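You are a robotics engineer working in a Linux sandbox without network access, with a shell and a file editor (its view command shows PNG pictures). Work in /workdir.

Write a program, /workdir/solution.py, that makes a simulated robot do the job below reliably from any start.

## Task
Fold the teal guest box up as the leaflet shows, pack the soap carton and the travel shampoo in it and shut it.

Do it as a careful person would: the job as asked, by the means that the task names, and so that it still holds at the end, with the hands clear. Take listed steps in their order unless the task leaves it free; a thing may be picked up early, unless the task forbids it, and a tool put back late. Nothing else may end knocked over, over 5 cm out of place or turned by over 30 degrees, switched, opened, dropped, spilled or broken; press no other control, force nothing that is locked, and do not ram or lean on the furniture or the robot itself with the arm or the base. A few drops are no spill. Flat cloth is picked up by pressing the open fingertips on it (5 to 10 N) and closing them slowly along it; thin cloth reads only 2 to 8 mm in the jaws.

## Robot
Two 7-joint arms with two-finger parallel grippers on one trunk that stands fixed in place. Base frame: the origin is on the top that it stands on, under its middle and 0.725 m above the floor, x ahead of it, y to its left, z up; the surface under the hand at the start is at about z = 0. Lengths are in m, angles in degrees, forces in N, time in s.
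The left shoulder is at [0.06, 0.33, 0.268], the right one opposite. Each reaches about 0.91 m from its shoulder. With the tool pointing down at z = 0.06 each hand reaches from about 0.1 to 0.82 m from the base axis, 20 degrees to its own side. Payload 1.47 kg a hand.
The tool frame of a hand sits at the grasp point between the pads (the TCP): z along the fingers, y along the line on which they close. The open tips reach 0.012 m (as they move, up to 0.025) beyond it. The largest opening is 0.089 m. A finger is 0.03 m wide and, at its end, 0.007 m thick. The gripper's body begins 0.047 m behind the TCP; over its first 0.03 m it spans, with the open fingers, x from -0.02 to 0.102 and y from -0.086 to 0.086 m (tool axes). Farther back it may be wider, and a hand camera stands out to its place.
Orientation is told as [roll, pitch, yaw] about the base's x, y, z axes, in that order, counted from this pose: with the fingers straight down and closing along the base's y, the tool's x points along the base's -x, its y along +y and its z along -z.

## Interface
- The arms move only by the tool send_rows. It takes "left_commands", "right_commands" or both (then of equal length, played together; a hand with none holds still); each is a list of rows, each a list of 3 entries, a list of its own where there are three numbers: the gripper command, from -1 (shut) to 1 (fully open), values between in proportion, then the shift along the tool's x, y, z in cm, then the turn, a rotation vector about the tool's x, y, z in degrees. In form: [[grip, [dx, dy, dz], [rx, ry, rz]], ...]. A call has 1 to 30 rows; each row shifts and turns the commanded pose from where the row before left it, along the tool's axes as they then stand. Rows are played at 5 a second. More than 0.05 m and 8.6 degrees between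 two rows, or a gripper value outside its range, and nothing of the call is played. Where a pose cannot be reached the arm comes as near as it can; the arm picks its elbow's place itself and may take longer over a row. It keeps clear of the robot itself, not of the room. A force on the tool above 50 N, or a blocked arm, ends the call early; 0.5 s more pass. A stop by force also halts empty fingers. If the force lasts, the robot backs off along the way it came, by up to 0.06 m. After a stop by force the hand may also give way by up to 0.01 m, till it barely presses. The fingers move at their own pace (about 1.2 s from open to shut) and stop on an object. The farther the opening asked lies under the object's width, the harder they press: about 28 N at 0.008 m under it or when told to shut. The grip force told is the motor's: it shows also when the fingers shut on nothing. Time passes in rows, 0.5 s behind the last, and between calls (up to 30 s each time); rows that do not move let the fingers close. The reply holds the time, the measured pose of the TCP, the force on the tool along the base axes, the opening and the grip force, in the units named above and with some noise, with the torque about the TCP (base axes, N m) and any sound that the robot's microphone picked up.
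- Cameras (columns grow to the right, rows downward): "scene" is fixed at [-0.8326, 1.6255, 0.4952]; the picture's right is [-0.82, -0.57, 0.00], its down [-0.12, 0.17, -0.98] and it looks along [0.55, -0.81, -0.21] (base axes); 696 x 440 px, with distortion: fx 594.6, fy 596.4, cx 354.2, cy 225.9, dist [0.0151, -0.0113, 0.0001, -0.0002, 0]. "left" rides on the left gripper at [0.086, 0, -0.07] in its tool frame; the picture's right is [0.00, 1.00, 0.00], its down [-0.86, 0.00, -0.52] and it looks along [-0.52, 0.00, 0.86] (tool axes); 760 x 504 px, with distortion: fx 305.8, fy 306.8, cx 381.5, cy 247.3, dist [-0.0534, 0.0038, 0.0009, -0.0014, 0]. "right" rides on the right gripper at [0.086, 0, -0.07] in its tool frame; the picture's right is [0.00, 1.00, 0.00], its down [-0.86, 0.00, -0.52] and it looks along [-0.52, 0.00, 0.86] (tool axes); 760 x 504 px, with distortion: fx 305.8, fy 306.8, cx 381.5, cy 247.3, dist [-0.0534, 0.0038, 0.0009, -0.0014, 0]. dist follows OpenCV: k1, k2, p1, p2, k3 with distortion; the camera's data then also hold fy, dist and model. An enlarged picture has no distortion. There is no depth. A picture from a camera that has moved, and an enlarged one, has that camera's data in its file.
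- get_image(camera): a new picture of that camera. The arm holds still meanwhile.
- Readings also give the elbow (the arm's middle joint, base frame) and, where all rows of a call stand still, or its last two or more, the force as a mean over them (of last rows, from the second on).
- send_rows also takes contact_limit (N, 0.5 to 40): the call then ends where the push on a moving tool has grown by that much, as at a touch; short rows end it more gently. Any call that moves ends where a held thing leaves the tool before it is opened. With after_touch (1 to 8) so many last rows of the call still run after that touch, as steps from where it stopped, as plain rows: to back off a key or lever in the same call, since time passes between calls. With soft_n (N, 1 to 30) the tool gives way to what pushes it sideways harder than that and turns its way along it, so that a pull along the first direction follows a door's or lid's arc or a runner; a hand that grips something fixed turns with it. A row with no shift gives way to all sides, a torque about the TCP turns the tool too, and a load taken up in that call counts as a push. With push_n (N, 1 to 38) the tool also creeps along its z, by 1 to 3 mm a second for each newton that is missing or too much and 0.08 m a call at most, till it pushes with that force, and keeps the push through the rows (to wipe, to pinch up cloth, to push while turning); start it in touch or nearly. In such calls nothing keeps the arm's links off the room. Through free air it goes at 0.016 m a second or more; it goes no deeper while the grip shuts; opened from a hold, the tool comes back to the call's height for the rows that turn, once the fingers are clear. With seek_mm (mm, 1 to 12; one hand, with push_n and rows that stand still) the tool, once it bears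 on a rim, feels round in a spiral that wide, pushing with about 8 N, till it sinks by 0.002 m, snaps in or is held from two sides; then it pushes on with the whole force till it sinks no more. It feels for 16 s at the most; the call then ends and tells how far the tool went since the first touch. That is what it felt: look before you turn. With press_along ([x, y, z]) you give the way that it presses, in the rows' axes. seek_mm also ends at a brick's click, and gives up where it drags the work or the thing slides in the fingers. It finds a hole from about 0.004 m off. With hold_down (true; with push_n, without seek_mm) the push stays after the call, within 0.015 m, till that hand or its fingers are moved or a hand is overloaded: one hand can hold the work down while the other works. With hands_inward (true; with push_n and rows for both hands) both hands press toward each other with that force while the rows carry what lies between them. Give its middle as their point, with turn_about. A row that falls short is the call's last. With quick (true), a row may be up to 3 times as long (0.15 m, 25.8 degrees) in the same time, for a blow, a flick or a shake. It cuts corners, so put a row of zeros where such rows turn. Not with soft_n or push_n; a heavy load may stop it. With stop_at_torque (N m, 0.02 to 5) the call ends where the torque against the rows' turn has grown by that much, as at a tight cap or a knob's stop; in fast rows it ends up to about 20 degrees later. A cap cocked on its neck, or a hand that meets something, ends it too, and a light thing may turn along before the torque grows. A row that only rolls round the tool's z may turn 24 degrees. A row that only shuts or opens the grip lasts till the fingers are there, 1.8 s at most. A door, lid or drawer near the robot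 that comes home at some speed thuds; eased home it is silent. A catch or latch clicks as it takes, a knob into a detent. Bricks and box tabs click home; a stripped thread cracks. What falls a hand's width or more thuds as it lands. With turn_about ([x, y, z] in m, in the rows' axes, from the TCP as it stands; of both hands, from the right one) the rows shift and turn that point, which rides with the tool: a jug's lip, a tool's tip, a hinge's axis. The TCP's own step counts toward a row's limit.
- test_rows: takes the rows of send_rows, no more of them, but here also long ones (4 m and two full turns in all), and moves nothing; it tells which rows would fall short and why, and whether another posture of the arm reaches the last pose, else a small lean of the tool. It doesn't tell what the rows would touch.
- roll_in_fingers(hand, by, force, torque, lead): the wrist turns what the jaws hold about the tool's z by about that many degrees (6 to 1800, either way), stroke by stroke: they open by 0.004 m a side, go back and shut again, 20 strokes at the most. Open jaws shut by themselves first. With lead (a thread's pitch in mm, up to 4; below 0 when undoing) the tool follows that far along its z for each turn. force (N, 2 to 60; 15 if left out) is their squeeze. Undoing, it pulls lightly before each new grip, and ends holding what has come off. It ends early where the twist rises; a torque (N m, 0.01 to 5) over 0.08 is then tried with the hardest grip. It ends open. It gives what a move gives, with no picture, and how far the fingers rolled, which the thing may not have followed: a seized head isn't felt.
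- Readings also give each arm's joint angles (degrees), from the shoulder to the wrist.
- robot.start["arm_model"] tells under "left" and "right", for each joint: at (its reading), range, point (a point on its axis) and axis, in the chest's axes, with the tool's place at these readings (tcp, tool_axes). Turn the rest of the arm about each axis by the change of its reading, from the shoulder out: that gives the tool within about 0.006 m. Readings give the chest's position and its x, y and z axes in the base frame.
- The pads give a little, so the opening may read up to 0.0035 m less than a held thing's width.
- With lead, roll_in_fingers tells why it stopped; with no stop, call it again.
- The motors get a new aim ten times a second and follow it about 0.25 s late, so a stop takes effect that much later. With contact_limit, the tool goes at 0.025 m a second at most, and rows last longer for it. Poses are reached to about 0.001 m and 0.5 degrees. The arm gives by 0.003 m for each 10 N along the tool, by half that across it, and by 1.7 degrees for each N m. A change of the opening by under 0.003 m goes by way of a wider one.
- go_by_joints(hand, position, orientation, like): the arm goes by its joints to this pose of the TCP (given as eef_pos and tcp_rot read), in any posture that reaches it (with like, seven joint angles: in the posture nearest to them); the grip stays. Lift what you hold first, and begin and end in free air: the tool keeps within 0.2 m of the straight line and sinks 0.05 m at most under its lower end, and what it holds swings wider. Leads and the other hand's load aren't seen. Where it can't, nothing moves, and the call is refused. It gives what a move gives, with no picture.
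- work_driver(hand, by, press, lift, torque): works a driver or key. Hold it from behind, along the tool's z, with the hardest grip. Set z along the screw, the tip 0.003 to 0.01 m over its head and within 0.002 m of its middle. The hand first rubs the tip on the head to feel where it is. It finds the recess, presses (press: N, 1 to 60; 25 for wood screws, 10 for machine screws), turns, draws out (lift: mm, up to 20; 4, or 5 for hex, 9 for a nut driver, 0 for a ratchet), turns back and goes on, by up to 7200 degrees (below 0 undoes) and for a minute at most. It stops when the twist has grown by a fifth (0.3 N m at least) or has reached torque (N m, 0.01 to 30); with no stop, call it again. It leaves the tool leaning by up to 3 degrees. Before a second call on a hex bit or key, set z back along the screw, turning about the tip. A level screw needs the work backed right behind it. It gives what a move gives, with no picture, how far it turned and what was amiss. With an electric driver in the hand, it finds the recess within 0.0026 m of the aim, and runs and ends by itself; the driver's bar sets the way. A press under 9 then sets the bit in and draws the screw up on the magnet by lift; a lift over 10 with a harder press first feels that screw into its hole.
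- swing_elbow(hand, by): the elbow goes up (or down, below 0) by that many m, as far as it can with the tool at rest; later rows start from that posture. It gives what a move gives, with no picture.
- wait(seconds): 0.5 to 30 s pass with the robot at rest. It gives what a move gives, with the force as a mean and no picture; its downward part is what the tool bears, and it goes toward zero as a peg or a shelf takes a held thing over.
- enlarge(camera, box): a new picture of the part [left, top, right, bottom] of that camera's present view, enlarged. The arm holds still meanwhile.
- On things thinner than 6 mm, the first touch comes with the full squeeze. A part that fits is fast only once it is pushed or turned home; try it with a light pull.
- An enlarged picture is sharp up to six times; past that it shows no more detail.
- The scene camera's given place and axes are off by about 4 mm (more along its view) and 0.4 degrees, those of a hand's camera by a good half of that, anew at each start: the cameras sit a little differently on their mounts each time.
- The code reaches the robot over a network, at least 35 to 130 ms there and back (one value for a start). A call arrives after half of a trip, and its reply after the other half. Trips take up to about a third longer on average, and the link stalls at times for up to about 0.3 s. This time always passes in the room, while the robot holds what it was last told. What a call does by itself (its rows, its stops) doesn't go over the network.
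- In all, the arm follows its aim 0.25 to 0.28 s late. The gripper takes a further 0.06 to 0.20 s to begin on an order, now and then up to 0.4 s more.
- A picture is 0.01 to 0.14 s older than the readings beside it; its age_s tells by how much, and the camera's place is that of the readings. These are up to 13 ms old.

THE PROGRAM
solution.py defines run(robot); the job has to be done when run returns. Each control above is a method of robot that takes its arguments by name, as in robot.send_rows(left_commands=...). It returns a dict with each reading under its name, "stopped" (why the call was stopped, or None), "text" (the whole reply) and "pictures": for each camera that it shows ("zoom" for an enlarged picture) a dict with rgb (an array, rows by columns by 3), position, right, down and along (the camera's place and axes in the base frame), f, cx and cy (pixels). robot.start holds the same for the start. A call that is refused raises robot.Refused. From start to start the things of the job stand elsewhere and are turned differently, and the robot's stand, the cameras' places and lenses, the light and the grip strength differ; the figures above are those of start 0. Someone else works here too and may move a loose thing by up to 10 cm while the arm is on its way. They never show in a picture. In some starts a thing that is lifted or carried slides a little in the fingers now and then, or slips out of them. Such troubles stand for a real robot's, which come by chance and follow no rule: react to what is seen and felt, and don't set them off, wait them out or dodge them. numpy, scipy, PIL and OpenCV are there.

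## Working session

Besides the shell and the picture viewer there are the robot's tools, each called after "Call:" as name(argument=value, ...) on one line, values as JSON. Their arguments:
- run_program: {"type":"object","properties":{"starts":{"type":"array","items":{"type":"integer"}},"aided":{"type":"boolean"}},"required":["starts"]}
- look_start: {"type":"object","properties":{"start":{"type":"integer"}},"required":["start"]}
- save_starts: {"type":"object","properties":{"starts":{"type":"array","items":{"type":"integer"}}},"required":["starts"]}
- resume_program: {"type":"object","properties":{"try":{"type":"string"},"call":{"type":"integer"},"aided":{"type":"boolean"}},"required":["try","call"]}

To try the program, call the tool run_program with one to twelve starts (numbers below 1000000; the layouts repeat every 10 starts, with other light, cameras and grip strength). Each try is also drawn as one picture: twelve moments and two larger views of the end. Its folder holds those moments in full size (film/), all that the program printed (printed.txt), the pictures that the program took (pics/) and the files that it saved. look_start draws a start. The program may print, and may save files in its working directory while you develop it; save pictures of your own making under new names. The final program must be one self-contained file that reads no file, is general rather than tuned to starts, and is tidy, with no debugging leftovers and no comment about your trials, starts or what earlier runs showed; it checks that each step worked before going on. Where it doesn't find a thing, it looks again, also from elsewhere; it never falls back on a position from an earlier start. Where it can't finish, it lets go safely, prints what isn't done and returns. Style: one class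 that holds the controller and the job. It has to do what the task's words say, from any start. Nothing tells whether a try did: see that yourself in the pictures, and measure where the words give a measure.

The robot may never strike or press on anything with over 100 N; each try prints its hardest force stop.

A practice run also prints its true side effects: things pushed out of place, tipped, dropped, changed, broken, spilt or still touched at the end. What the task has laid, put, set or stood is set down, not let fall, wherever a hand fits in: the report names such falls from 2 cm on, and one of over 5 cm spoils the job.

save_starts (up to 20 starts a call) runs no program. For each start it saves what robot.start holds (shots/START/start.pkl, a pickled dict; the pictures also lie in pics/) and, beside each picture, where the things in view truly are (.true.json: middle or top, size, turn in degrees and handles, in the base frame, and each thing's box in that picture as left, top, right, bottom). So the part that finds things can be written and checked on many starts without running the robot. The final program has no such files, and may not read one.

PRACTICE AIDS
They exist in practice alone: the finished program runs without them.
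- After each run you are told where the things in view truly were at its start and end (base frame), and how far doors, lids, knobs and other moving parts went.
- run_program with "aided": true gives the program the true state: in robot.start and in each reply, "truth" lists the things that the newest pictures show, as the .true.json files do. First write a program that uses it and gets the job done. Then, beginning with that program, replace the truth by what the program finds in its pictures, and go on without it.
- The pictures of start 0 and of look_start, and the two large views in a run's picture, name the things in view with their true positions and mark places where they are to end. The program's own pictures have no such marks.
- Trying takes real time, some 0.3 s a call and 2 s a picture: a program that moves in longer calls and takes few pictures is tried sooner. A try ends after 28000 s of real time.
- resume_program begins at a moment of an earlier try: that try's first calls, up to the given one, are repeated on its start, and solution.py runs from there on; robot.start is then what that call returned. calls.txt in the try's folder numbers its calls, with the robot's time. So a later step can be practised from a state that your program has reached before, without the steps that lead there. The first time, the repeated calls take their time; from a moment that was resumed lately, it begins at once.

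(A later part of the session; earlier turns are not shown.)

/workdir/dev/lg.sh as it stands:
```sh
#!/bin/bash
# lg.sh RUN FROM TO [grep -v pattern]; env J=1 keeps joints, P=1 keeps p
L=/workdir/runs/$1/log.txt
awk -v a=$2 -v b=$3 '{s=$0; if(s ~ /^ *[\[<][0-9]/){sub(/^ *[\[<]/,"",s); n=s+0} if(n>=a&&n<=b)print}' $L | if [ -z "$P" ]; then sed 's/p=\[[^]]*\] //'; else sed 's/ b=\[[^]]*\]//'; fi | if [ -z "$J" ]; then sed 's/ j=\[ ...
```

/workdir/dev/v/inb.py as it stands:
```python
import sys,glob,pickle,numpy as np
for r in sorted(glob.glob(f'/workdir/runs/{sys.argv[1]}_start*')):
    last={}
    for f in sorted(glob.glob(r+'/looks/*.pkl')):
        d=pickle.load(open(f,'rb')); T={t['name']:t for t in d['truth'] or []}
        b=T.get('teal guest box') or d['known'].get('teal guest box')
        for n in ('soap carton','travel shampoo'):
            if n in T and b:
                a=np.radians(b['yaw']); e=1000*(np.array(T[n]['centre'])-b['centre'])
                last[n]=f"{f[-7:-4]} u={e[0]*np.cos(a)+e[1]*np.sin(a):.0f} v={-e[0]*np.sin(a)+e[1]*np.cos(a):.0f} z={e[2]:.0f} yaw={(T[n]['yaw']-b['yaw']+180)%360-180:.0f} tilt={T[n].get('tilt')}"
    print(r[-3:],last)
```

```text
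truly, at the end (base frame, m): teal guest box middle [0.27, -0.115, 0.001], turned 4.0 degrees; teal guest box lid middle [0.269, -0.112, 0.057], turned to 94.5 degrees (shut 90.0, open 0.0); teal guest box back wall middle [0.266, -0.056, 0.03], turned to 87.6 degrees (shut 90.0, open 0.0); teal guest box right wall top middle [0.358, -0.109, 0.059], turned to 88.9 degrees (shut 90.0, open 0.0); teal guest box front wall middle [0.274, -0.175, 0.03], turned to 87.8 degrees (shut 90.0, open 0.0); teal guest box tuck flap middle [0.273, -0.17, 0.029], turned to 84.7 degrees (shut 90.0, open 0.0); teal guest box right back ear middle [0.356, -0.076, 0.03], turned to 89.5 degrees (shut 90.0, open 0.0); teal guest box right lid wing middle [0.352, -0.107, 0.035], turned to 90.4 degrees (shut 90.0, open 0.0); teal guest box right inner wall middle [0.355, -0.109, 0.031], turned to 90.4 degrees (shut 90.0, open 0.0); teal guest box left wall top middle [0.181, -0.121, 0.059], turned to 88.7 degrees (shut 90.0, open 0.0); teal guest box right outer wall middle [0.361, -0.109, 0.03], turned to 89.5 degrees (shut 90.0, open 0.0); teal guest box left lid wing middle [0.187, -0.118, 0.035], turned to 90.5 degrees (shut 90.0, open 0.0); teal guest box left inner wall middle [0.184, -0.121, 0.031], turned to 90.6 degrees (shut 90.0, open 0.0); teal guest box left outer wall middle [0.179, -0.121, 0.03], turned to 89.5 degrees (shut 90.0, open 0.0); leaflet middle [0.514, -0.021, 0.133], turned -83.0 degrees
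truly, parts that move: teal guest box left lid wing turns from 90 (shut) to 0 (open) degrees: 0 at the start, 0 to 172 on the way, 90.5 at the end; teal guest box tuck flap turns from 90 (shut) to 0 (open) degrees: -0 at the start, -1.5 to 108.1 on the way, 84.7 at the end; teal guest box lid turns from 90 (shut) to 0 (open) degrees: -0 at the start, -49 to 94.5 on the way, 94.5 at the end; teal guest box left back ear turns from 90 (shut) to 0 (open) degrees: 0 at the start, 0 to 163.2 on the way, 89.5 at the end; teal guest box back wall turns from 90 (shut) to 0 (open) degrees: -0 at the start, -0.5 to 89 on the way, 87.6 at the end; teal guest box right lid wing turns from 90 (shut) to 0 (open) degrees: 0 at the start, 0 to 172 on the way, 90.4 at the end; teal guest box left outer wall turns from 90 (shut) to 0 (open) degrees: -0 at the start, -0 to 91.1 on the way, 89.5 at the end; teal guest box left wall top turns from 90 (shut) to 0 (open) degrees: 0 at the start, -3.4 to 95.9 on the way, 88.7 at the end
[287 508s] stroke_down<roll_side<lock_side r p=[ 0 -2.0, 13.8] w=6.4 j=[ 27  -4  17 160   2  24  42]  heard: click, click
[305 550s] stroke_down<roll_side<lock_side l p=[0. =6.6 O=[ 0 -1  3] j=[-22   6  68 153 -14  26  59]  heard: click, click
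The box is folded, packed and shut.

start 609: the program ran to its end; ended at 768 s after 434 calls; force stops 0; side effects: none; picture: runs/049_start609/film.png
truly, at the start (base frame, m): teal guest box middle [0.213, 0.253, 0.001], turned 62.0 degrees; soap carton middle [0.031, -0.117, 0.012], turned -87.0 degrees; teal guest box inside top [0.21, 0.255, 0.002], turned 62.0 degrees; travel shampoo middle [0.007, 0.611, 0.011], turned 127.0 degrees; teal guest box right inner wall middle [0.299, 0.414, 0.001], turned to 0.0 degrees (shut 90.0, open 0.0); teal guest box right wall top middle [0.285, 0.387, 0.001], turned to 0.0 degrees (shut 90.0, open 0.0); teal guest box right front ear middle [0.343, 0.313, 0.001], turned to -0.0 degrees (shut 90.0, open 0.0); teal guest box right outer wall middle [0.27, 0.359, 0.001], turned to -0.0 degrees (shut 90.0, open 0.0); teal guest box front wall middle [0.29, 0.212, 0.001], turned to 0.0 degrees (shut 90.0, open 0.0); teal guest box left front ear middle [0.235, 0.112, 0.001], turned to -0.0 degrees (shut 90.0, open 0.0); teal guest box right back ear middle [0.192, 0.395, 0.001], turned to 0.0 degrees (shut 90.0, open 0.0); teal guest box left outer wall middle [0.157, 0.148, 0.001], turned to -0.0 degrees (shut 90.0, open 0.0); teal guest box left wall top middle [0.142, 0.12, 0.001], turned to 0.0 degrees (shut 90.0, open 0.0); teal guest box left inner wall middle [0.127, 0.093, 0.001], turned to 0.0 degrees (shut 90.0, open 0.0); teal guest box right lid wing middle [0.108, 0.428, 0.001], turned to 0.0 degrees (shut 90.0, open 0.0); teal guest box back wall middle [0.136, 0.295, 0.001], turned to -0.0 degrees (shut 90.0, open 0.0)
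truly, at the end (base frame, m): teal guest box middle [0.267, 0.117, 0.001], turned 176.0 degrees; teal guest box lid middle [0.267, 0.11, 0.057], turned to 97.7 degrees (shut 90.0, open 0.0); teal guest box back wall middle [0.264, 0.055, 0.03], turned to 84.3 degrees (shut 90.0, open 0.0); teal guest box left wall top middle [0.356, 0.111, 0.059], turned to 88.8 degrees (shut 90.0, open 0.0); teal guest box front wall middle [0.271, 0.176, 0.03], turned to 89.2 degrees (shut 90.0, open 0.0); teal guest box left back ear middle [0.354, 0.076, 0.031], turned to 89.5 degrees (shut 90.0, open 0.0); teal guest box tuck flap middle [0.271, 0.17, 0.029], turned to 81.2 degrees (shut 90.0, open 0.0); teal guest box left lid wing middle [0.349, 0.106, 0.035], turned to 91.1 degrees (shut 90.0, open 0.0); teal guest box left inner wall middle [0.353, 0.111, 0.031], turned to 90.5 degrees (shut 90.0, open 0.0); teal guest box left outer wall middle [0.358, 0.111, 0.03], turned to 89.5 degrees (shut 90.0, open 0.0); teal guest box right wall top middle [0.179, 0.122, 0.059], turned to 89.6 degrees (shut 90.0, open 0.0); teal guest box right back ear middle [0.177, 0.087, 0.031], turned to 89.5 degrees (shut 90.0, open 0.0); teal guest box right inner wall middle [0.182, 0.122, 0.031], turned to 89.7 degrees (shut 90.0, open 0.0); teal guest box right outer wall middle [0.177, 0.122, 0.03], turned to 89.5 degrees (shut 90.0, open 0.0)
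truly, parts that move: teal guest box right inner wall turns from 90 (shut) to 0 (open) degrees: 0 at the start, 0 to 106 on the way, 89.7 at the end; teal guest box right wall top turns from 90 (shut) to 0 (open) degrees: 0 at the start, -3.3 to 99.2 on the way, 89.6 at the end; teal guest box right front ear turns from 90 (shut) to 0 (open) degrees: -0 at the start, -57.5 to 172 on the way, 89.5 at the end; teal guest box right outer wall turns from 90 (shut) to 0 (open) degrees: -0 at the start, -0.1 to 91.3 on the way, 89.5 at the end; teal guest box front wall turns from 90 (shut) to 0 (open) degrees: 0 at the start, 0 to 157.5 on the way, 89.2 at the end; teal guest box left front ear turns from 90 (shut) to 0 (open) degrees: -0 at the start, -57.5 to 171 on the way, 89.5 at the end; teal guest box right back ear turns from 90 (shut) to 0 (open) degrees: 0 at the start, 0 to 163.2 on the way, 89.5 at the end; teal guest box left outer wall turns from 90 (shut) to 0 (open) degrees: -0 at the start, -0 to 90.5 on the way, 89.5 at the end
[293 508s] stroke_down<roll_side<lock_side l p=[0.  2.4, 21.3] w=6.1 j=[ 27  -5  17 160   3  24  41]  heard: click, click
[311 551s] stroke_down<roll_side<lock_side r p=[ 0 =6.4 O=[-1  0 15] j=[-19   6  67 152 -13  27  54]  heard: click, click
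The box is folded, packed and shut.

start 614: the program ran to its end; ended at 734 s after 418 calls; force stops 0; side effects: none; picture: runs/049_start614/film.png
truly, at the start (base frame, m): teal guest box middle [0.18, 0.03, 0.001], turned 27.0 degrees; soap carton middle [0.208, 0.438, 0.012], turned -126.0 degrees; travel shampoo middle [0.084, -0.207, 0.011], turned 169.0 degrees; teal guest box right front ear middle [0.32, 0.004, 0.001], turned to -0.0 degrees (shut 90.0, open 0.0); teal guest box right inner wall middle [0.342, 0.111, 0.001], turned to 0.0 degrees (shut 90.0, open 0.0); teal guest box right wall top middle [0.315, 0.098, 0.001], turned to 0.0 degrees (shut 90.0, open 0.0); teal guest box right outer wall middle [0.287, 0.084, 0.001], turned to -0.0 degrees (shut 90.0, open 0.0); teal guest box front wall middle [0.219, -0.048, 0.001], turned to 0.0 degrees (shut 90.0, open 0.0); leaflet middle [0.454, 0.299, 0.133], turned -80.0 degrees; teal guest box right back ear middle [0.243, 0.158, 0.001], turned to 0.0 degrees (shut 90.0, open 0.0)
truly, at the end (base frame, m): teal guest box middle [0.267, 0.115, 0.001], turned 176.0 degrees; teal guest box lid middle [0.267, 0.112, 0.057], turned to 94.0 degrees (shut 90.0, open 0.0); teal guest box back wall middle [0.263, 0.055, 0.03], turned to 88.0 degrees (shut 90.0, open 0.0); teal guest box left wall top middle [0.356, 0.109, 0.059], turned to 87.1 degrees (shut 90.0, open 0.0); leaflet middle [0.454, 0.299, 0.133], turned -80.0 degrees; teal guest box front wall middle [0.271, 0.174, 0.03], turned to 87.5 degrees (shut 90.0, open 0.0); teal guest box left back ear middle [0.353, 0.075, 0.029], turned to 89.5 degrees (shut 90.0, open 0.0); teal guest box tuck flap middle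 [0.271, 0.17, 0.029], turned to 85.2 degrees (shut 90.0, open 0.0); teal guest box left lid wing middle [0.349, 0.107, 0.035], turned to 90.5 degrees (shut 90.0, open 0.0); teal guest box left inner wall middle [0.353, 0.109, 0.031], turned to 92.2 degrees (shut 90.0, open 0.0); teal guest box left outer wall middle [0.358, 0.109, 0.03], turned to 89.5 degrees (shut 90.0, open 0.0); teal guest box right wall top middle [0.179, 0.121, 0.059], turned to 87.5 degrees (shut 90.0, open 0.0); teal guest box right inner wall middle [0.182, 0.121, 0.031], turned to 91.8 degrees (shut 90.0, open 0.0); teal guest box right outer wall middle [0.176, 0.121, 0.03], turned to 89.5 degrees (shut 90.0, open 0.0)
truly, parts that move: teal guest box right front ear turns from 90 (shut) to 0 (open) degrees: -0 at the start, -10.9 to 168.7 on the way, 89.5 at the end; teal guest box right inner wall turns from 90 (shut) to 0 (open) degrees: 0 at the start, 0 to 115.3 on the way, 91.8 at the end; teal guest box right wall top turns from 90 (shut) to 0 (open) degrees: 0 at the start, -3.3 to 93.7 on the way, 87.5 at the end; teal guest box right outer wall turns from 90 (shut) to 0 (open) degrees: -0 at the start, -0.1 to 91.1 on the way, 89.5 at the end; teal guest box front wall turns from 90 (shut) to 0 (open) degrees: 0 at the start, -0.1 to 154.8 on the way, 87.5 at the end; teal guest box right back ear turns from 90 (shut) to 0 (open) degrees: 0 at the start, 0 to 162 on the way, 89.5 at the end; teal guest box left front ear turns from 90 (shut) to 0 (open) degrees: -0 at the start, -24.1 to 168.7 on the way, 89.5 at the end; teal guest box left outer wall turns from 90 (shut) to 0 (open) degrees: -0 at the start, -0 to 90.6 on the way, 89.5 at the end
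Looking again: a finger came down on the shampoo.
[277 484s] press_rim<press_home<lock_side l p=[0.2 3.8, 16.7] w=62.3 j=[ 21 -15  24 159  11  35 125]  heard: click, click
[288 515s] stroke_down<roll_side<lock_side r p=[ 0 =6.4 O=[-2  1 14] j=[-22   6  69 153 -15  26  61]  heard: click, click
The box is folded, packed and shut.

start 615: the program ran to its end; ended at 745 s after 414 calls; force stops 0; side effects: none; picture: runs/049_start615/film.png
truly, at the start (base frame, m): teal guest box middle [0.153, -0.119, 0.001], turned -97.0 degrees; soap carton middle [0.199, -0.556, 0.012], turned -81.0 degrees; teal guest box inside top [0.157, -0.12, 0.002], turned -97.0 degrees; travel shampoo middle [0.109, 0.173, 0.011], turned 95.0 degrees; teal guest box tuck flap middle [0.408, -0.153, 0.001], turned to -0.0 degrees (shut 90.0, open 0.0); teal guest box left lid wing middle [0.341, -0.039, 0.001], turned to 0.0 degrees (shut 90.0, open 0.0); teal guest box lid middle [0.325, -0.142, 0.001], turned to -0.0 degrees (shut 90.0, open 0.0); teal guest box right lid wing middle [0.314, -0.245, 0.001], turned to 0.0 degrees (shut 90.0, open 0.0); teal guest box left back ear middle [0.253, -0.017, 0.001], turned to 0.0 degrees (shut 90.0, open 0.0); teal guest box back wall middle [0.24, -0.131, 0.001], turned to -0.0 degrees (shut 90.0, open 0.0); teal guest box right back ear middle [0.223, -0.244, 0.001], turned to 0.0 degrees (shut 90.0, open 0.0); teal guest box right inner wall middle [0.129, -0.3, 0.001], turned to 0.0 degrees (shut 90.0, open 0.0); teal guest box right wall top middle [0.133, -0.269, 0.001], turned to -0.0 degrees (shut 90.0, open 0.0); teal guest box right outer wall middle [0.137, -0.238, 0.001], turned to -0.0 degrees (shut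 90.0, open 0.0); teal guest box left outer wall middle [0.168, 0.0, 0.001], turned to -0.0 degrees (shut 90.0, open 0.0); teal guest box left wall top middle [0.172, 0.031, 0.001], turned to 0.0 degrees (shut 90.0, open 0.0)
truly, at the end (base frame, m): teal guest box middle [0.271, -0.118, 0.001], turned 4.0 degrees; teal guest box lid middle [0.271, -0.115, 0.057], turned to 94.0 degrees (shut 90.0, open 0.0); teal guest box back wall middle [0.267, -0.059, 0.03], turned to 88.0 degrees (shut 90.0, open 0.0); teal guest box right wall top middle [0.359, -0.112, 0.059], turned to 88.9 degrees (shut 90.0, open 0.0); teal guest box front wall middle [0.275, -0.177, 0.03], turned to 87.8 degrees (shut 90.0, open 0.0); teal guest box tuck flap middle [0.275, -0.173, 0.029], turned to 85.2 degrees (shut 90.0, open 0.0); teal guest box right back ear middle [0.357, -0.078, 0.029], turned to 89.5 degrees (shut 90.0, open 0.0); teal guest box right lid wing middle [0.353, -0.11, 0.035], turned to 89.8 degrees (shut 90.0, open 0.0); teal guest box right inner wall middle [0.356, -0.112, 0.031], turned to 90.4 degrees (shut 90.0, open 0.0); teal guest box left wall top middle [0.182, -0.124, 0.059], turned to 88.0 degrees (shut 90.0, open 0.0); teal guest box right outer wall middle [0.362, -0.112, 0.03], turned to 89.5 degrees (shut 90.0, open 0.0); teal guest box left inner wall middle [0.185, -0.124, 0.031], turned to 91.3 degrees (shut 90.0, open 0.0); teal guest box left outer wall middle [0.18, -0.124, 0.03], turned to 89.5 degrees (shut 90.0, open 0.0)
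truly, parts that move: teal guest box tuck flap turns from 90 (shut) to 0 (open) degrees: -0 at the start, -1.7 to 106.2 on the way, 85.2 at the end; teal guest box left lid wing turns from 90 (shut) to 0 (open) degrees: 0 at the start, 0 to 172 on the way, 90.1 at the end; teal guest box lid turns from 90 (shut) to 0 (open) degrees: -0 at the start, -49.3 to 94 on the way, 94 at the end; teal guest box right lid wing turns from 90 (shut) to 0 (open) degrees: 0 at the start, 0 to 172 on the way, 89.8 at the end; teal guest box left back ear turns from 90 (shut) to 0 (open) degrees: 0 at the start, 0 to 159.8 on the way, 89.5 at the end; teal guest box back wall turns from 90 (shut) to 0 (open) degrees: -0 at the start, -0.9 to 89.3 on the way, 88 at the end; teal guest box right back ear turns from 90 (shut) to 0 (open) degrees: 0 at the start, 0 to 161.3 on the way, 89.5 at the end; teal guest box right inner wall turns from 90 (shut) to 0 (open) degrees: 0 at the start, -0.2 to 105.6 on the way, 90.4 at the end
[282 504s] stroke_down<roll_side<lock_side r p=[ 0 -4.9, 21.0] w=6.5 j=[ 34  -5   9 160   1  24  41]  heard: click, click
[300 546s] stroke_down<roll_side<lock_side l p=[0. =6.3 O=[-1 -4 15] j=[-20   7  68 152 -16  27  62]  heard: click, click
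The box is folded, packed and shut.
```

```bash
cd /workdir; python3 dev/v/inb.py 049; grep -H MISHAP runs/049_*/log.txt | cut -c1-220; cat dev/src/60_items.py
```

```text
600 {'soap carton': '402 u=33 v=1 z=13 yaw=90 tilt=0', 'travel shampoo': '402 u=-36 v=0 z=12 yaw=-90 tilt=0'}
601 {'soap carton': '410 u=34 v=0 z=13 yaw=90 tilt=0', 'travel shampoo': '410 u=-33 v=-0 z=12 yaw=-90 tilt=0'}
602 {'soap carton': '389 u=-32 v=-1 z=13 yaw=90 tilt=0', 'travel shampoo': '389 u=34 v=-0 z=12 yaw=-90 tilt=0'}
603 {'soap carton': '477 u=-29 v=1 z=13 yaw=91 tilt=0', 'travel shampoo': '470 u=45 v=1 z=22 yaw=-90 tilt=90'}
604 {'soap carton': '173 u=210 v=351 z=11 yaw=-153 tilt=0', 'travel shampoo': '173 u=-100 v=-245 z=10 yaw=140 tilt=180'}
605 {'soap carton': '408 u=-32 v=1 z=13 yaw=-90 tilt=0', 'travel shampoo': '408 u=34 v=1 z=12 yaw=90 tilt=0'}
606 {'soap carton': '409 u=32 v=2 z=13 yaw=-90 tilt=0', 'travel shampoo': '409 u=-33 v=0 z=12 yaw=-90 tilt=0'}
607 {'soap carton': '423 u=-34 v=1 z=13 yaw=-90 tilt=0', 'travel shampoo': '423 u=33 v=0 z=12 yaw=-90 tilt=0'}
608 {'soap carton': '431 u=33 v=1 z=13 yaw=-90 tilt=0', 'travel shampoo': '431 u=-34 v=0 z=12 yaw=-90 tilt=0'}
609 {'soap carton': '433 u=31 v=0 z=13 yaw=-90 tilt=0', 'travel shampoo': '433 u=-35 v=-0 z=12 yaw=-90 tilt=0'}
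614 {'soap carton': '417 u=34 v=1 z=13 yaw=-90 tilt=0', 'travel shampoo': '417 u=-33 v=2 z=12 yaw=90 tilt=0'}
615 {'soap carton': '413 u=-35 v=2 z=13 yaw=-90 tilt=0', 'travel shampoo': '413 u=34 v=2 z=12 yaw=90 tilt=0'}
runs/049_start603/log.txt:   <26> MISHAP the right arm did not get where it was sent
runs/049_start603/log.txt:   <369> MISHAP the shampoo has slipped from the fingers
runs/049_start603/log.txt:   <388> MISHAP the shampoo is not where it was
runs/049_start604/log.txt:   <29> MISHAP the right arm did not get where it was sent
runs/049_start604/log.txt:   <48> MISHAP a finger came down on the shampoo
runs/049_start604/log.txt:   <70> MISHAP a finger came down on the shampoo
runs/049_start604/log.txt:   <92> MISHAP a finger came down on the shampoo
runs/049_start604/log.txt:   <115> MISHAP a finger came down on the shampoo
runs/049_start604/log.txt:   <139> MISHAP a finger came down on the shampoo
runs/049_start604/log.txt:   <159> MISHAP the shampoo is not where it was
runs/049_start607/log.txt:   <280> MISHAP the soap has slipped from the fingers
runs/049_start607/log.txt:   <327> MISHAP a finger came down on the shampoo
runs/049_start614/log.txt:   <23> MISHAP a finger came down on the shampoo
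    # ------------------------------------------------------------------ soap and shampoo

    def item_grasp(self, name, camera, lean):
        """A grasp across an item's width with the camera over one end, the hand leaning towards an end."""
        centre, yaw, (_, width, height) = self.items[name]
        along, (offset, slack) = turn(Z, yaw) @ X, LEANS[abs(lean)]
        tip = centre + along * offset * np.sign(lean)
        tip[2] = (0.011 if lean == 0 else 0.003 + FINGER / 2 * abs(sind(lean))) + max(height - 0.024, 0.0) / 2
        return Pose(tip, turn(np.cross(Z, along), lean) @ tool(camera * along), width + slack)

    def easiest_grasp(self, name):
        """The hand, and the camera's end and the lean as `item_grasp` takes them."""
        across = {hand: np.linalg.norm((self.items[name].centre - self.shoulder(hand))[:2]) for hand in HANDS}
        ways, plans = [], []
        for hand, camera, lean in product(HANDS, (1, -1), {side * lean for lean in LEANS for side in (1, -1)}):
            grasp = self.item_grasp(name, camera, lean)
            failures = sum(hand == tried.hand and np.allclose(grasp.tip, tried.grasp.tip, atol=0.01)
                           and np.allclose(grasp.axes, tried.grasp.axes, atol=0.12) for tried in self.grips_tried)
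            effort = abs(lean) + 100 * across[hand] + max(abs(self.wrist_angle(hand, grasp)) - 120, 0) / 10 - 0.1 * camera
            ways.append((failures, effort, hand, camera, lean))
        for failures, _, hand, camera, lean in sorted(ways):
            grasp = self.item_grasp(name, camera, lean)
            poses = [drawn_back(grasp, 0.08), grasp]
            merit = min(0.7 - across[hand], *map(self.body_clearance, poses))
            if merit > -0.015:
                merit = min(merit, 0.004 - self.best_posture(hand, poses)[0])
            else:
                merit -= 1
            if merit > -0.03:
                self.make_room(hand, grasp.tip)
                merit -= 0.5 * (not all(self.reachable(hand, pose) for pose in poses))
            self.log('   <way', name, hand, camera, lean, failures, round(merit, 3))  #dbg
            plans.append((merit - 0.02 * failures, hand, camera, lean))
            if plans[-1][0] > 0:
                break
        return max(plans)[1:]

    def pick(self, name):
        """Lifts an item. Returns the grip on it."""
        self.lost.add(name)
        hand, camera, lean = self.easiest_grasp(name)
        grasp, width = self.item_grasp(name, camera, lean), self.items[name].size[1]
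        self.log('   <pick', name, hand, camera, lean)  #dbg
        self.grips_tried.append(Grip(name, hand, grasp, camera, lean))
        self.make_room(hand, grasp.tip)
        self.travel(hand, drawn_back(grasp, 0.08), 0.1, then=[grasp])
        self.check_item(hand, name)
        grasp = self.item_grasp(name, camera, lean)
        self.move(hand, drawn_back(grasp, 0.045), speed=0.08)
        touched = self.move(hand, grasp, speed=0.025, contact_limit=10)
        if np.linalg.norm(self.measured(hand, grasp.gap).tip - grasp.tip) > 0.006:
            raise Failed(f"a finger came down on the {name}" if touched else f"the {hand} hand does not reach the {name}")
        self.set_gap(hand, width - 0.01)
        if not width - 0.005 < self.width(hand) < width + 0.005:
            self.set_gap(hand, grasp.gap)
            raise Failed(f"the fingers did not take the {name} squarely")
        self.held, self.grips_tried = Grip(name, hand, grasp, camera, lean), []
        self.move(hand, lifted(drawn_back(self.aim[hand], 0.04 / cosd(lean)), 0.01), speed=0.1)
        self.check_held()
        return self.held

    def check_held(self):
        name = self.held.name
        if self.width(self.held.hand) < self.items[name].size[1] - 0.007:
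            self.held = None
            raise Failed(f"the {name} has slipped from the fingers")

    def bring_over(self, pose, height):
        """Carries the held item at `height` to above where the hand's pose is `pose`."""
        hand = self.held.hand
        pose = pose._replace(gap=self.aim[hand].gap)
        self.make_room(hand, pose.tip)
        self.travel(hand, lifted(pose, height - pose.tip[2]), height, then=[pose])
        self.check_held()

    def release(self):
        """Opens the fingers, rises, and looks where the item has come to lie."""
        (name, hand, grasp, camera, _), self.held = self.held, None
        tip, axes, _ = self.aim[hand]
        centre = tip + axes @ grasp.axes.T @ (self.items[name].centre - grasp.tip)
        self.items[name] = self.items[name]._replace(centre=centre, yaw=heading(camera * axes[:, 0]))
        self.set_gap(hand, self.items[name].size[1] + 0.006)
        self.rise(hand, 0.1)
        view = self.view(hand)
        self.look(view)
        if not self.find_item([view], name):
            raise Failed(f"the {name} is not to be seen where it was put")
        self.lost.discard(name)

    def put_aside(self):
        """Sets the held item down beside the work place, where nothing else lies."""
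        name, hand, grasp = self.held[:3]
        centre = self.items[name].centre
        taken = [(corner, 0.07) for corner in self.centre + self.corners() @ self.axes.T]
        taken += [(spot, 0.09) for spot in self.flat_spots()]
        taken += [(self.items[other].centre, 0.14) for other in ITEMS if other != name]
        plans = []
        for y in np.arange(0.345, max(0.35, self.room[hand] - 0.1), 0.06):
            for bearing in (90, -90, 50, -50):
                x = 0.06 + np.sqrt(max(0.23 ** 2 - (y - 0.33) ** 2, 0.0)) - 0.015 * cosd(bearing)
                place, swing = np.array([x, SIDE[hand] * y, centre[2]]), turn(Z, bearing - heading(grasp.axes[:, 0]))
                pose = Pose(place + swing @ (grasp.tip - centre), swing @ grasp.axes, grasp.gap)
                free = min(np.linalg.norm((place - spot)[:2]) - margin for spot, margin in taken)
                outward = max(SIDE[hand] * hand_outline(pose)[:, 1]) - self.room[hand]
                crowding = max(self.best_posture(hand, [lifted(pose, 0.05), pose, lifted(pose, 0.09)])[0], outward / 4)
                twist = abs(self.wrist_angle(hand, pose) - self.wrist_angle(hand, grasp))
                plans.append((min(free, 0.0) - max(crowding, 0.0) - 0.02 * y - 0.005 * cosd(bearing) - 3e-5 * twist, pose))
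        self.bring_over(max(plans, key=lambda plan: plan[0])[1], max(0.06, self.aim[hand].tip[2]))
        self.touch_down(hand, floor=grasp.tip[2] - 0.004, speed=0.025)
        self.release()

    def out_of_the_way(self, name):
        centre = self.items[name].centre
        return abs(centre[1]) > 0.325 and panel_at(1000 * (centre[None] - self.centre) @ self.axes)[0] < 0

    def clear_place(self):
        def move_away(name):
            self.pick(name)
            self.put_aside()

        for name in ITEMS:
            self.repeat(lambda: move_away(name), lambda: self.out_of_the_way(name), f"the {name} could not be put aside", 7)

    def place_in_box(self, name):
        """How far (mm) an item lies to the right of the box's middle, or None if it is not inside."""
        u, v, _ = 1000 * self.axes.T @ (self.items[name].centre - self.centre)
        return u if abs(u) < 70 and abs(v) < 40 else None

    def put_in_box(self):
        """Lowers the held item into the free half of the box, lengthwise between the front and the back wall."""
        name, hand, grasp, camera, _ = self.held
        side = -np.sign(sum(self.packed.values())) or SIDE[hand]

        def over(height, slid=0.0):
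            place = self.at(side * (55 - 500 * self.items[name].size[1]), 1.5 + 1000 * slid, 1000 * height)
            return Pose(place, tool(-self.axes[:, 1]), self.aim[hand].gap)

        lowest = grasp.tip[2] + CARD / 1000
        self.bring_over(over(lowest), lowest + 0.077)
        view = self.view(hand)
        self.look(view)
        self.move(hand, over(lowest + 0.07, self.slid_in_fingers(view, name, camera)), speed=0.05)
        self.touch_down(hand, floor=lowest - 0.004, speed=0.025)
        self.check_held()
        if self.measured(hand).tip[2] > lowest + 0.03:
            raise Failed(f"the {name} met the box's rim")
        self.release()

    def pack(self):
        def pack_one(name):
            if self.pick(name).lean:
                self.put_aside()
            else:
                self.put_in_box()

        for name in ITEMS:
            self.repeat(lambda: pack_one(name), lambda: self.place_in_box(name) is not None,
                        f"the {name} could not be packed", tries=9)
            self.packed[name] = self.place_in_box(name)
```

```bash
cd /workdir; P=1 W=220 dev/lg.sh 049_start604 0 173 | cut -c1-230 | head -230
```

```text
 <route right [0.002]
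1 by_joints<travel<survey r p=[0.3 -0.16 0.284] b= e=[-0.2 0.1 0.2]/0 F=[-0.3,0.1,0.2] w=88.5 
2 travel<survey r p=[0.299 -0.161 0.241] b= e=[-1.3 -1.1 0.7]/0 F=[0.0,0.4,-0.6] w=88.5 
3 travel<survey l p=[0.301 0.159 0.239] b= e=[0.8 -1. -0.9]/0 F=[-0.2,-0.7,-0.2] w=88.9 
 <4> survey: box=[0.18,0.03,0.001] yaw=27.0 tilt=0
 <5> survey: box=[0.18,0.03,0.001] yaw=27.0 tilt=0
 <route left [0.001]
6 by_joints<travel<survey l p=[0.29 0.14 0.24] b= e=[-0.4 -0.2 -0.3]/0 F=[0.0,0.3,-0.3] w=88.9 
7 travel<survey l p=[0.291 0.142 0.21] b= e=[1.5 1.8 0.1]/0 F=[-0.8,-0.7,0.1] w=88.9 
8 by_joints<true_up<rise r p=[0.3 -0.16 0.24] b= e=[-0.2 -0.1 0.4]/0 F=[0.1,-0.3,-0.6] w=88.5 
 <route right [0.001]
9 by_joints<travel<survey r p=[0.29 -0.14 0.24] b= e=[0.3 0.3 -0.3]/0 F=[-0.3,0.6,-0.1] w=88.5 
10 travel<survey r p=[0.29 -0.141 0.208] b= e=[-0.3 -1.1 -2.1]/0 F=[-0.6,-0.4,0.0] w=88.5 
 <11> survey: box=[0.18,0.03,0.001] yaw=27.0 tilt=0
 <12> survey: box=[0.18,0.03,0.001] yaw=27.0 tilt=0
 <find_box [np.float64(0.96)]
 <item shampoo [0.085 -0.207 169.166] 0.042 merit 1829 area 1941
 <item shampoo [0.108 -0.252 58.205] 0.022 merit 425 area 1385
 <item soap [0.208 0.438 53.259] 0.052 merit 4806 area 4968
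 <item soap [0.218 0.424 228.672] 0.024 merit 4180 area 5343
 (12) survey err 0.4 -0.2 -0.3 soap:[0 0] shampoo:[1 0] 
 <12> DONE find the box,the soap and the shampoo
 <way shampoo right 1 0 0 -1.029
 <way shampoo right -1 0 0 -1.029
 <way shampoo right 1 -15 0 -1.032
 <way shampoo right 1 15 0 -1.032
 <way shampoo right -1 -15 0 -1.032
 <way shampoo right -1 15 0 -1.032
 <way shampoo right 1 -30 0 -1.019
 <way shampoo right 1 30 0 -1.077
 <way shampoo right -1 -30 0 -1.019
 <way shampoo right -1 30 0 -1.077
 <way shampoo left 1 0 0 -1.029
 <way shampoo left -1 0 0 -1.029
 <test right [0.157 -0.221 0.072] every row is in reach
 <test right [0.104 -0.211 0.013] right hand would fall short: row 1 (row 1: the arm would meet the robot's body; short by 0.019 m and 8.0 degrees; no clear posture reaches the last pose from here; it does with the tool 
 <way shampoo right 1 -42 0 -0.517
 <way shampoo right 1 42 0 -1.132
 <test right [0.157 -0.221 0.072] every row is in reach
 <test right [0.104 -0.211 0.013] right hand would fall short: row 1 (row 1: the arm would meet the robot's body; short by 0.017 m and 5.0 degrees; no clear posture reaches the last pose from here; it does with the tool 
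 <way shampoo right -1 -42 0 -0.517
 <way shampoo right -1 42 0 -1.132
 <test right [0.172 -0.224 0.064] every row is in reach
 <test right [0.11 -0.212 0.015] every row is in reach
 <way shampoo right 1 -52 0 0.004
 <pick shampoo right 1 -52
19 by_joints<true_up<rise r p=[0.29 -0.141 0.21] e=[0. -0.5 -0.1]/0 F=[-0.7,-0.2,0.7] w=88.5 
20 travel<pick<move_away r p=[0.29 -0.139 0.21] e=[0.3 0.6 -0.1]/0 F=[0.2,0.0,0.7] w=57.4 
 <route right [0.001]
21 by_joints<travel<pick r p=[0.172 -0.224 0.1] e=[-0. 0.2 0.4]/0 F=[-0.8,-0.5,0.5] w=57.4 
22 travel<pick<move_away r p=[0.172 -0.224 0.064] e=[-0.2 -0.3 -0.]/0 F=[-0.2,0.0,0.4] w=57.4 
 <23> check_item<pick: box=[0.18,0.03,0.001] yaw=27.0 tilt=0
 <item shampoo [0.086 -0.208 168.901] 0.042 merit 1524 area 1568
 <item shampoo [0.103 -0.246 49.221] 0.022 merit 424 area 974
 <item shampoo [0.087 -0.208 169.035] 0.042 merit 1525 area 1568
24 pick<move_away r p=[0.147 -0.22 0.042] e=[-0.1 -0.7 -0.7]/0 F=[0.3,0.5,-0.9] w=57.4 
25 pick<move_away r p=[0.112 -0.214 0.015] e=[-0.5 -1. 0.2]/0 F=[0.1,0.9,-0.4] w=57.4 
26 set_gap<pick<move_away r p=[0.111 -0.213 0.015] e=[-0.6 -0.3 0.1]/0 F=[-0.2,0.0,0.3] w=41.9 
27 pick<move_away r p=[0.162 -0.225 0.066] e=[0. -2.6 1.]/0 F=[0.1,-0.3,-0.4] w=41.9 
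28 by_joints<true_up<rise r p=[0.162 -0.222 0.065] e=[-0.1 -0.1 0.4]/0 F=[-0.2,0.0,-0.5] w=41.9 
 <route right [0.001]
29 by_joints<travel<bring_over r p=[0.213 -0.308 0.107] e=[-76.9 10.9 42.3]/43 F=[-1.5,0.3,-1.0] w=32.5 ght hand): the held thing left the tool
 <29> MISHAP the right arm did not get where it was sent
30 travel<survey l p=[0.3 0.161 0.241] e=[0.3 0.8 0.6]/0 F=[-0.9,-0.3,-1.2] w=88.9 
31 travel<survey r p=[0.212 -0.308 0.108] e=[-0.5 0.3 1.]/0 F=[-0.6,-0.6,-0.3] w=88.9 
 <route right [0.001]
32 by_joints<travel<survey r p=[0.3 -0.16 0.24] e=[-0.1 0.2 -0.2]/0 F=[-0.2,-1.1,-0.6] w=88.9 
 <33> survey: box=[0.18,0.03,0.001] yaw=27.0 tilt=0
 <34> survey: box=[0.18,0.03,0.001] yaw=27.0 tilt=0
35 travel<survey l p=[0.291 0.139 0.212] e=[0.6 -1.1 2.2]/0 F=[-0.4,-0.1,-0.3] w=88.9 
 <route right [0.001]
36 by_joints<travel<survey r p=[0.29 -0.141 0.239] e=[0.2 -0.6 -0.6]/0 F=[0.6,0.0,0.1] w=88.9 
37 travel<survey r p=[0.291 -0.139 0.211] e=[1. 1.1 1.]/0 F=[-0.4,-0.2,-0.3] w=88.9 
 <38> survey: box=[0.18,0.03,0.001] yaw=27.0 tilt=0
 <39> survey: box=[0.18,0.03,0.001] yaw=27.0 tilt=0
 <find_box [np.float64(0.96),np.float64(0.96)]
 <item shampoo [0.146 -0.257 59.853] 0.042 merit 734 area 1293
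 <item shampoo [0.152 -0.258 64.633] 0.022 merit 544 area 1422
 <item shampoo [-0.438 0.014 416.299] 0.042 merit 0 area 0
 (39) survey err 0.3 -0.2 -0.3 soap:[0 0] shampoo:[-64 -27] 
 <way shampoo right 1 0 0 -1.03
 <way shampoo right -1 0 0 -1.067
 <way shampoo right 1 -15 0 -1.07
 <way shampoo right 1 15 0 -0.055
 <way shampoo right -1 -15 0 -1.07
 <way shampoo right -1 15 0 -1.052
 <way shampoo right 1 -30 0 -1.069
 <test right [0.176 -0.205 0.08] every row is in reach
 <test right [0.156 -0.24 0.01] every row is in reach
 <way shampoo right 1 30 0 0.013
 <pick shampoo right 1 30
42 by_joints<true_up<rise r p=[0.291 -0.14 0.21] e=[0.7 -0.1 0.]/0 F=[0.5,-0.4,0.1] w=88.9 
43 travel<pick<move_away r p=[0.289 -0.141 0.209] e=[-0.8 -0.6 -0.7]/0 F=[-0.4,0.4,-0.3] w=68.4 
 <route right [0.001]
44 by_joints<travel<pick r p=[0.176 -0.206 0.1] e=[0. -0.4 0.2]/0 F=[1.1,0.1,-0.5] w=68.4 
45 travel<pick<move_away r p=[0.174 -0.206 0.08] e=[-1.6 -0.5 -0.1]/0 F=[0.3,0.0,-0.3] w=68.4 
 <46> check_item<pick: box=[0.18,0.03,0.001] yaw=27.0 tilt=0
 <item shampoo [0.152 -0.264 68.729] 0.042 merit 821 area 1162
 <item shampoo [0.161 -0.256 74.154] 0.022 merit 681 area 1333
 <item shampoo [0.149 -0.263 65.475] 0.042 merit 810 area 1155
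47 pick<move_away r p=[0.166 -0.226 0.049] e=[-0.7 -1.5 -0.2]/0 F=[-0.2,0.0,0.6] w=68.4 
48 pick<move_away r p=[0.161 -0.236 0.029] e=[3.9 8.9 18.7]/0 F=[-1.3,-0.6,3.5] w=68.4 row 7 (right hand): touch
 <48> MISHAP a finger came down on the shampoo
49 rise<hands_off r p=[0.161 -0.238 0.098] e=[-0.9 -2.5 -2.]/0 F=[0.0,0.5,0.2] w=68.4 
50 by_joints<true_up<rise r p=[0.161 -0.237 0.1] e=[-0.5 -0.6 0.1]/0 F=[-0.4,-1.1,0.6] w=68.4 
51 travel<survey l p=[0.3 0.16 0.241] e=[0.1 0.1 0.6]/0 F=[-1.0,-0.3,0.1] w=88.9 
52 travel<survey r p=[0.3 -0.16 0.24] e=[-0.5 -0.5 -0.4]/0 F=[0.5,0.0,-0.2] w=89.0 
 <53> survey: box=[0.18,0.03,0.001] yaw=27.0 tilt=0
 <54> survey: box=[0.18,0.03,0.001] yaw=27.0 tilt=0
55 travel<survey l p=[0.289 0.14 0.212] e=[-0.7 -0.1 1.6]/0 F=[0.9,-0.2,0.1] w=88.9 
 <route right [0.001]
56 by_joints<travel<survey r p=[0.29 -0.14 0.24] e=[-0.1 0.2 0.2]/0 F=[0.1,0.3,0.3] w=89.0 
57 travel<survey r p=[0.291 -0.139 0.21] e=[0.7 1.5 -0.4]/0 F=[0.4,0.5,-0.5] w=89.0 
 <58> survey: box=[0.18,0.03,0.001] yaw=27.0 tilt=0
 <59> survey: box=[0.18,0.03,0.001] yaw=27.0 tilt=0
 <find_box [np.float64(0.96),np.float64(0.96)]
 <item shampoo [0.144 -0.258 61.172] 0.042 merit 757 area 1311
 <item shampoo [0.157 -0.261 72.873] 0.022 merit 576 area 1429
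 <item shampoo [0.147 -0.259 64.26] 0.042 merit 752 area 1332
 (59) survey err 0.4 -0.4 -0.3 soap:[0 0] shampoo:[-62 -29] 
 <way shampoo right 1 0 0 -1.029
 <way shampoo right -1 0 0 -1.056
 <way shampoo right 1 -15 0 -1.07
 <way shampoo right 1 15 0 -0.063
 <way shampoo right -1 -15 0 -1.07
 <way shampoo right -1 15 0 -1.049
 <way shampoo right 1 -30 0 -1.07
 <way shampoo right -1 -30 0 -1.07
 <test right [0.173 -0.205 0.08] every row is in reach
 <test right [0.155 -0.241 0.01] every row is in reach
 <way shampoo right -1 30 0 -0.001
 <way shampoo right 1 -42 0 -1.067
 <test right [0.179 -0.193 0.072] every row is in reach
 <test right [0.155 -0.241 0.013] every row is in reach
 <way shampoo right 1 42 0 0.031
 <pick shampoo right 1 42
64 by_joints<true_up<rise r p=[0.29 -0.14 0.21] e=[0.2 -0.2 -0.2]/0 F=[0.0,0.7,-1.0] w=89.0 
65 travel<pick<move_away r p=[0.29 -0.14 0.211] e=[0. 0.3 1.]/0 F=[-0.5,0.2,-0.4] w=64.0 
 <route right [0.001]
66 by_joints<travel<pick r p=[0.179 -0.193 0.1] e=[0.5 0.1 0.4]/0 F=[-0.1,0.1,-0.5] w=64.0 
67 travel<pick<move_away r p=[0.179 -0.192 0.072] e=[0.7 0.2 -0.1]/0 F=[0.0,0.7,0.2] w=64.0 
 <68> check_item<pick: box=[0.18,0.03,0.001] yaw=27.0 tilt=0
 <item shampoo [0.15 -0.265 68.349] 0.042 merit 792 area 971
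 <item shampoo [0.159 -0.246 68.007] 0.022 merit 616 area 1205
 <item shampoo [0.15 -0.263 68.] 0.042 merit 793 area 957
69 pick<move_away r p=[0.17 -0.218 0.046] e=[0.4 -1.2 0.]/0 F=[0.5,0.8,-0.1] w=64.0 
70 pick<move_away r p=[0.164 -0.229 0.032] e=[6.5 15.5 18.7]/0 F=[-0.4,0.6,1.5] w=64.0 row 7 (right hand): touch
 <70> MISHAP a finger came down on the shampoo
71 rise<hands_off r p=[0.164 -0.23 0.099] e=[-0.3 -0.5 -0.6]/1 F=[0.6,-0.7,-0.4] w=64.0 
72 travel<survey l p=[0.299 0.161 0.24] e=[-0.6 0.5 0.2]/0 F=[-0.4,-1.1,0.5] w=88.9 
73 travel<survey r p=[0.165 -0.229 0.1] e=[0.2 -0.4 -0.4]/1 F=[0.1,0.0,0.2] w=88.8 
 <route right [0.001]
74 by_joints<travel<survey r p=[0.301 -0.16 0.241] e=[0.9 0.2 0.9]/0 F=[0.4,0.0,0.9] w=88.8 
 <75> survey: box=[0.18,0.03,0.001] yaw=27.0 tilt=0
 <76> survey: box=[0.18,0.03,0.001] yaw=27.0 tilt=0
77 travel<survey l p=[0.29 0.14 0.21] e=[0.2 -0.5 0.3]/0 F=[0.0,0.0,0.1] w=88.9 
 <route right [0.001]
78 by_joints<travel<survey r p=[0.29 -0.14 0.24] e=[0. -0.3 -0.3]/0 F=[-0.4,0.5,-0.9] w=88.8 
79 travel<survey r p=[0.289 -0.141 0.211] e=[-1.4 -0.9 0.7]/0 F=[0.1,0.5,0.0] w=88.8 
 <80> survey: box=[0.18,0.03,0.001] yaw=27.0 tilt=0
 <81> survey: box=[0.18,0.03,0.001] yaw=27.0 tilt=0
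 <find_box [np.float64(0.96),np.float64(0.96)]
 <item shampoo [0.145 -0.26 64.571] 0.042 merit 729 area 1302
 <item shampoo [0.15 -0.259 64.141] 0.022 merit 554 area 1428
 <item shampoo [0.144 -0.259 61.071] 0.042 merit 731 area 1296
 (81) survey err 0.4 -0.4 -0.3 soap:[0 0] shampoo:[-63 -28] 
 <way shampoo right 1 0 0 -1.032
 <way shampoo right -1 0 0 -1.065
 <way shampoo right 1 -15 0 -1.072
 <way shampoo right 1 15 0 -0.061
 <way shampoo right -1 -15 0 -1.072
 <way shampoo right -1 15 0 -1.054
 <way shampoo right 1 -30 0 -1.072
 <way shampoo right -1 -30 0 -1.072
 <test right [0.173 -0.206 0.08] every row is in reach
 <test right [0.153 -0.241 0.01] every row is in reach
 <way shampoo right -1 30 0 -0.001
 <way shampoo right 1 -42 0 -1.067
 <way shampoo right -1 -42 0 -1.067
 <test right [0.179 -0.194 0.072] every row is in reach
 <test right [0.153 -0.241 0.013] every row is in reach
 <way shampoo right -1 42 0 0.002
 <pick shampoo right -1 42
86 by_joints<true_up<rise r p=[0.29 -0.14 0.21] e=[0. -0.2 -0.4]/0 F=[-0.2,-0.1,0.1] w=88.8 
87 travel<pick<move_away r p=[0.29 -0.141 0.21] e=[0.5 -0.6 -0.5]/0 F=[-0.6,0.2,-0.5] w=64.2 
 <route right [0.001]
88 by_joints<travel<pick r p=[0.179 -0.195 0.1] e=[-0.7 -0.3 -0.4]/0 F=[-0.1,-0.4,0.7] w=64.2 
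89 travel<pick<move_away r p=[0.178 -0.194 0.075] e=[-1.5 -0. 2.]/0 F=[0.2,0.3,0.4] w=64.2 
 <90> check_item<pick: box=[0.18,0.03,0.001] yaw=27.0 tilt=0
 <item shampoo [0.209 -0.21 195.487] 0.042 merit 703 area 870
 <item shampoo [0.126 -0.212 349.129] 0.022 merit 815 area 938
 <item shampoo [0.139 -0.253 48.299] 0.042 merit 701 area 882
91 pick<move_away r p=[0.172 -0.216 0.047] e=[-0.2 -0.4 0.5]/0 F=[-0.2,0.2,0.4] w=64.2 
92 pick<move_away r p=[0.164 -0.225 0.032] e=[11.5 12.9 18.7]/0 F=[-0.1,0.6,2.6] w=64.2 row 6 (right hand): touch
 <92> MISHAP a finger came down on the shampoo
93 rise<hands_off r p=[0.164 -0.226 0.099] e=[0.4 -0.5 -0.9]/0 F=[0.0,-0.1,-0.6] w=64.2 
94 travel<survey l p=[0.3 0.16 0.24] e=[0.3 -0.2 -0.5]/0 F=[0.3,0.5,0.4] w=88.9 
95 travel<survey r p=[0.164 -0.226 0.099] e=[-0.4 -0.9 -0.7]/0 F=[-0.3,0.3,0.1] w=89.0 
 <route right [0.001]
96 by_joints<travel<survey r p=[0.3 -0.16 0.24] e=[-0.4 0. -0.2]/0 F=[0.7,-0.1,0.7] w=89.0 
 <97> survey: box=[0.18,0.03,0.001] yaw=27.0 tilt=0
 <98> survey: box=[0.18,0.03,0.001] yaw=27.0 tilt=0
99 travel<survey l p=[0.289 0.141 0.209] e=[-0.8 1.1 -1.5]/0 F=[0.2,-0.6,-0.3] w=88.9 
 <route right [0.001]
100 by_joints<travel<survey r p=[0.29 -0.14 0.24] e=[0.2 0.1 0.2]/0 F=[-0.3,-0.3,0.3] w=89.0 
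101 travel<survey r p=[0.292 -0.138 0.213] e=[1.5 2.3 3.2]/0 F=[0.5,0.2,-0.6] w=89.0 
102 by_joints<true_up<travel r p=[0.29 -0.14 0.21] e=[-0.4 0.4 -0.2]/0 F=[0.5,0.4,-0.8] w=89.0 
 <103> survey: box=[0.18,0.03,0.001] yaw=27.0 tilt=0
 <104> survey: box=[0.18,0.03,0.001] yaw=27.0 tilt=0
 <find_box [np.float64(0.96),np.float64(0.96)]
 <item shampoo [0.142 -0.26 63.25] 0.042 merit 746 area 1297
 <item shampoo [0.152 -0.261 71.134] 0.022 merit 585 area 1410
 <item shampoo [0.143 -0.26 64.032] 0.042 merit 746 area 1312
 (104) survey err 0.4 -0.2 -0.3 soap:[0 0] shampoo:[-62 -28] 
 <way shampoo right 1 0 0 -1.033
 <way shampoo right -1 0 0 -1.058
 <way shampoo right 1 -15 0 -1.074
 <way shampoo right 1 15 0 -0.07
 <way shampoo right -1 -15 0 -1.074
 <way shampoo right -1 15 0 -1.053
 <way shampoo right 1 -30 0 -1.074
 <way shampoo right -1 -30 0 -1.074
 <test right [0.169 -0.206 0.08] every row is in reach
 <test right [0.152 -0.242 0.01] every row is in reach
 <way shampoo right -1 30 0 -0.004
 <way shampoo right 1 -42 0 -1.07
 <way shampoo right -1 -42 0 -1.07
 <way shampoo left -1 0 0 -1.058
 <way shampoo left 1 0 0 -1.033
 <way shampoo right 1 -52 0 -1.072
```

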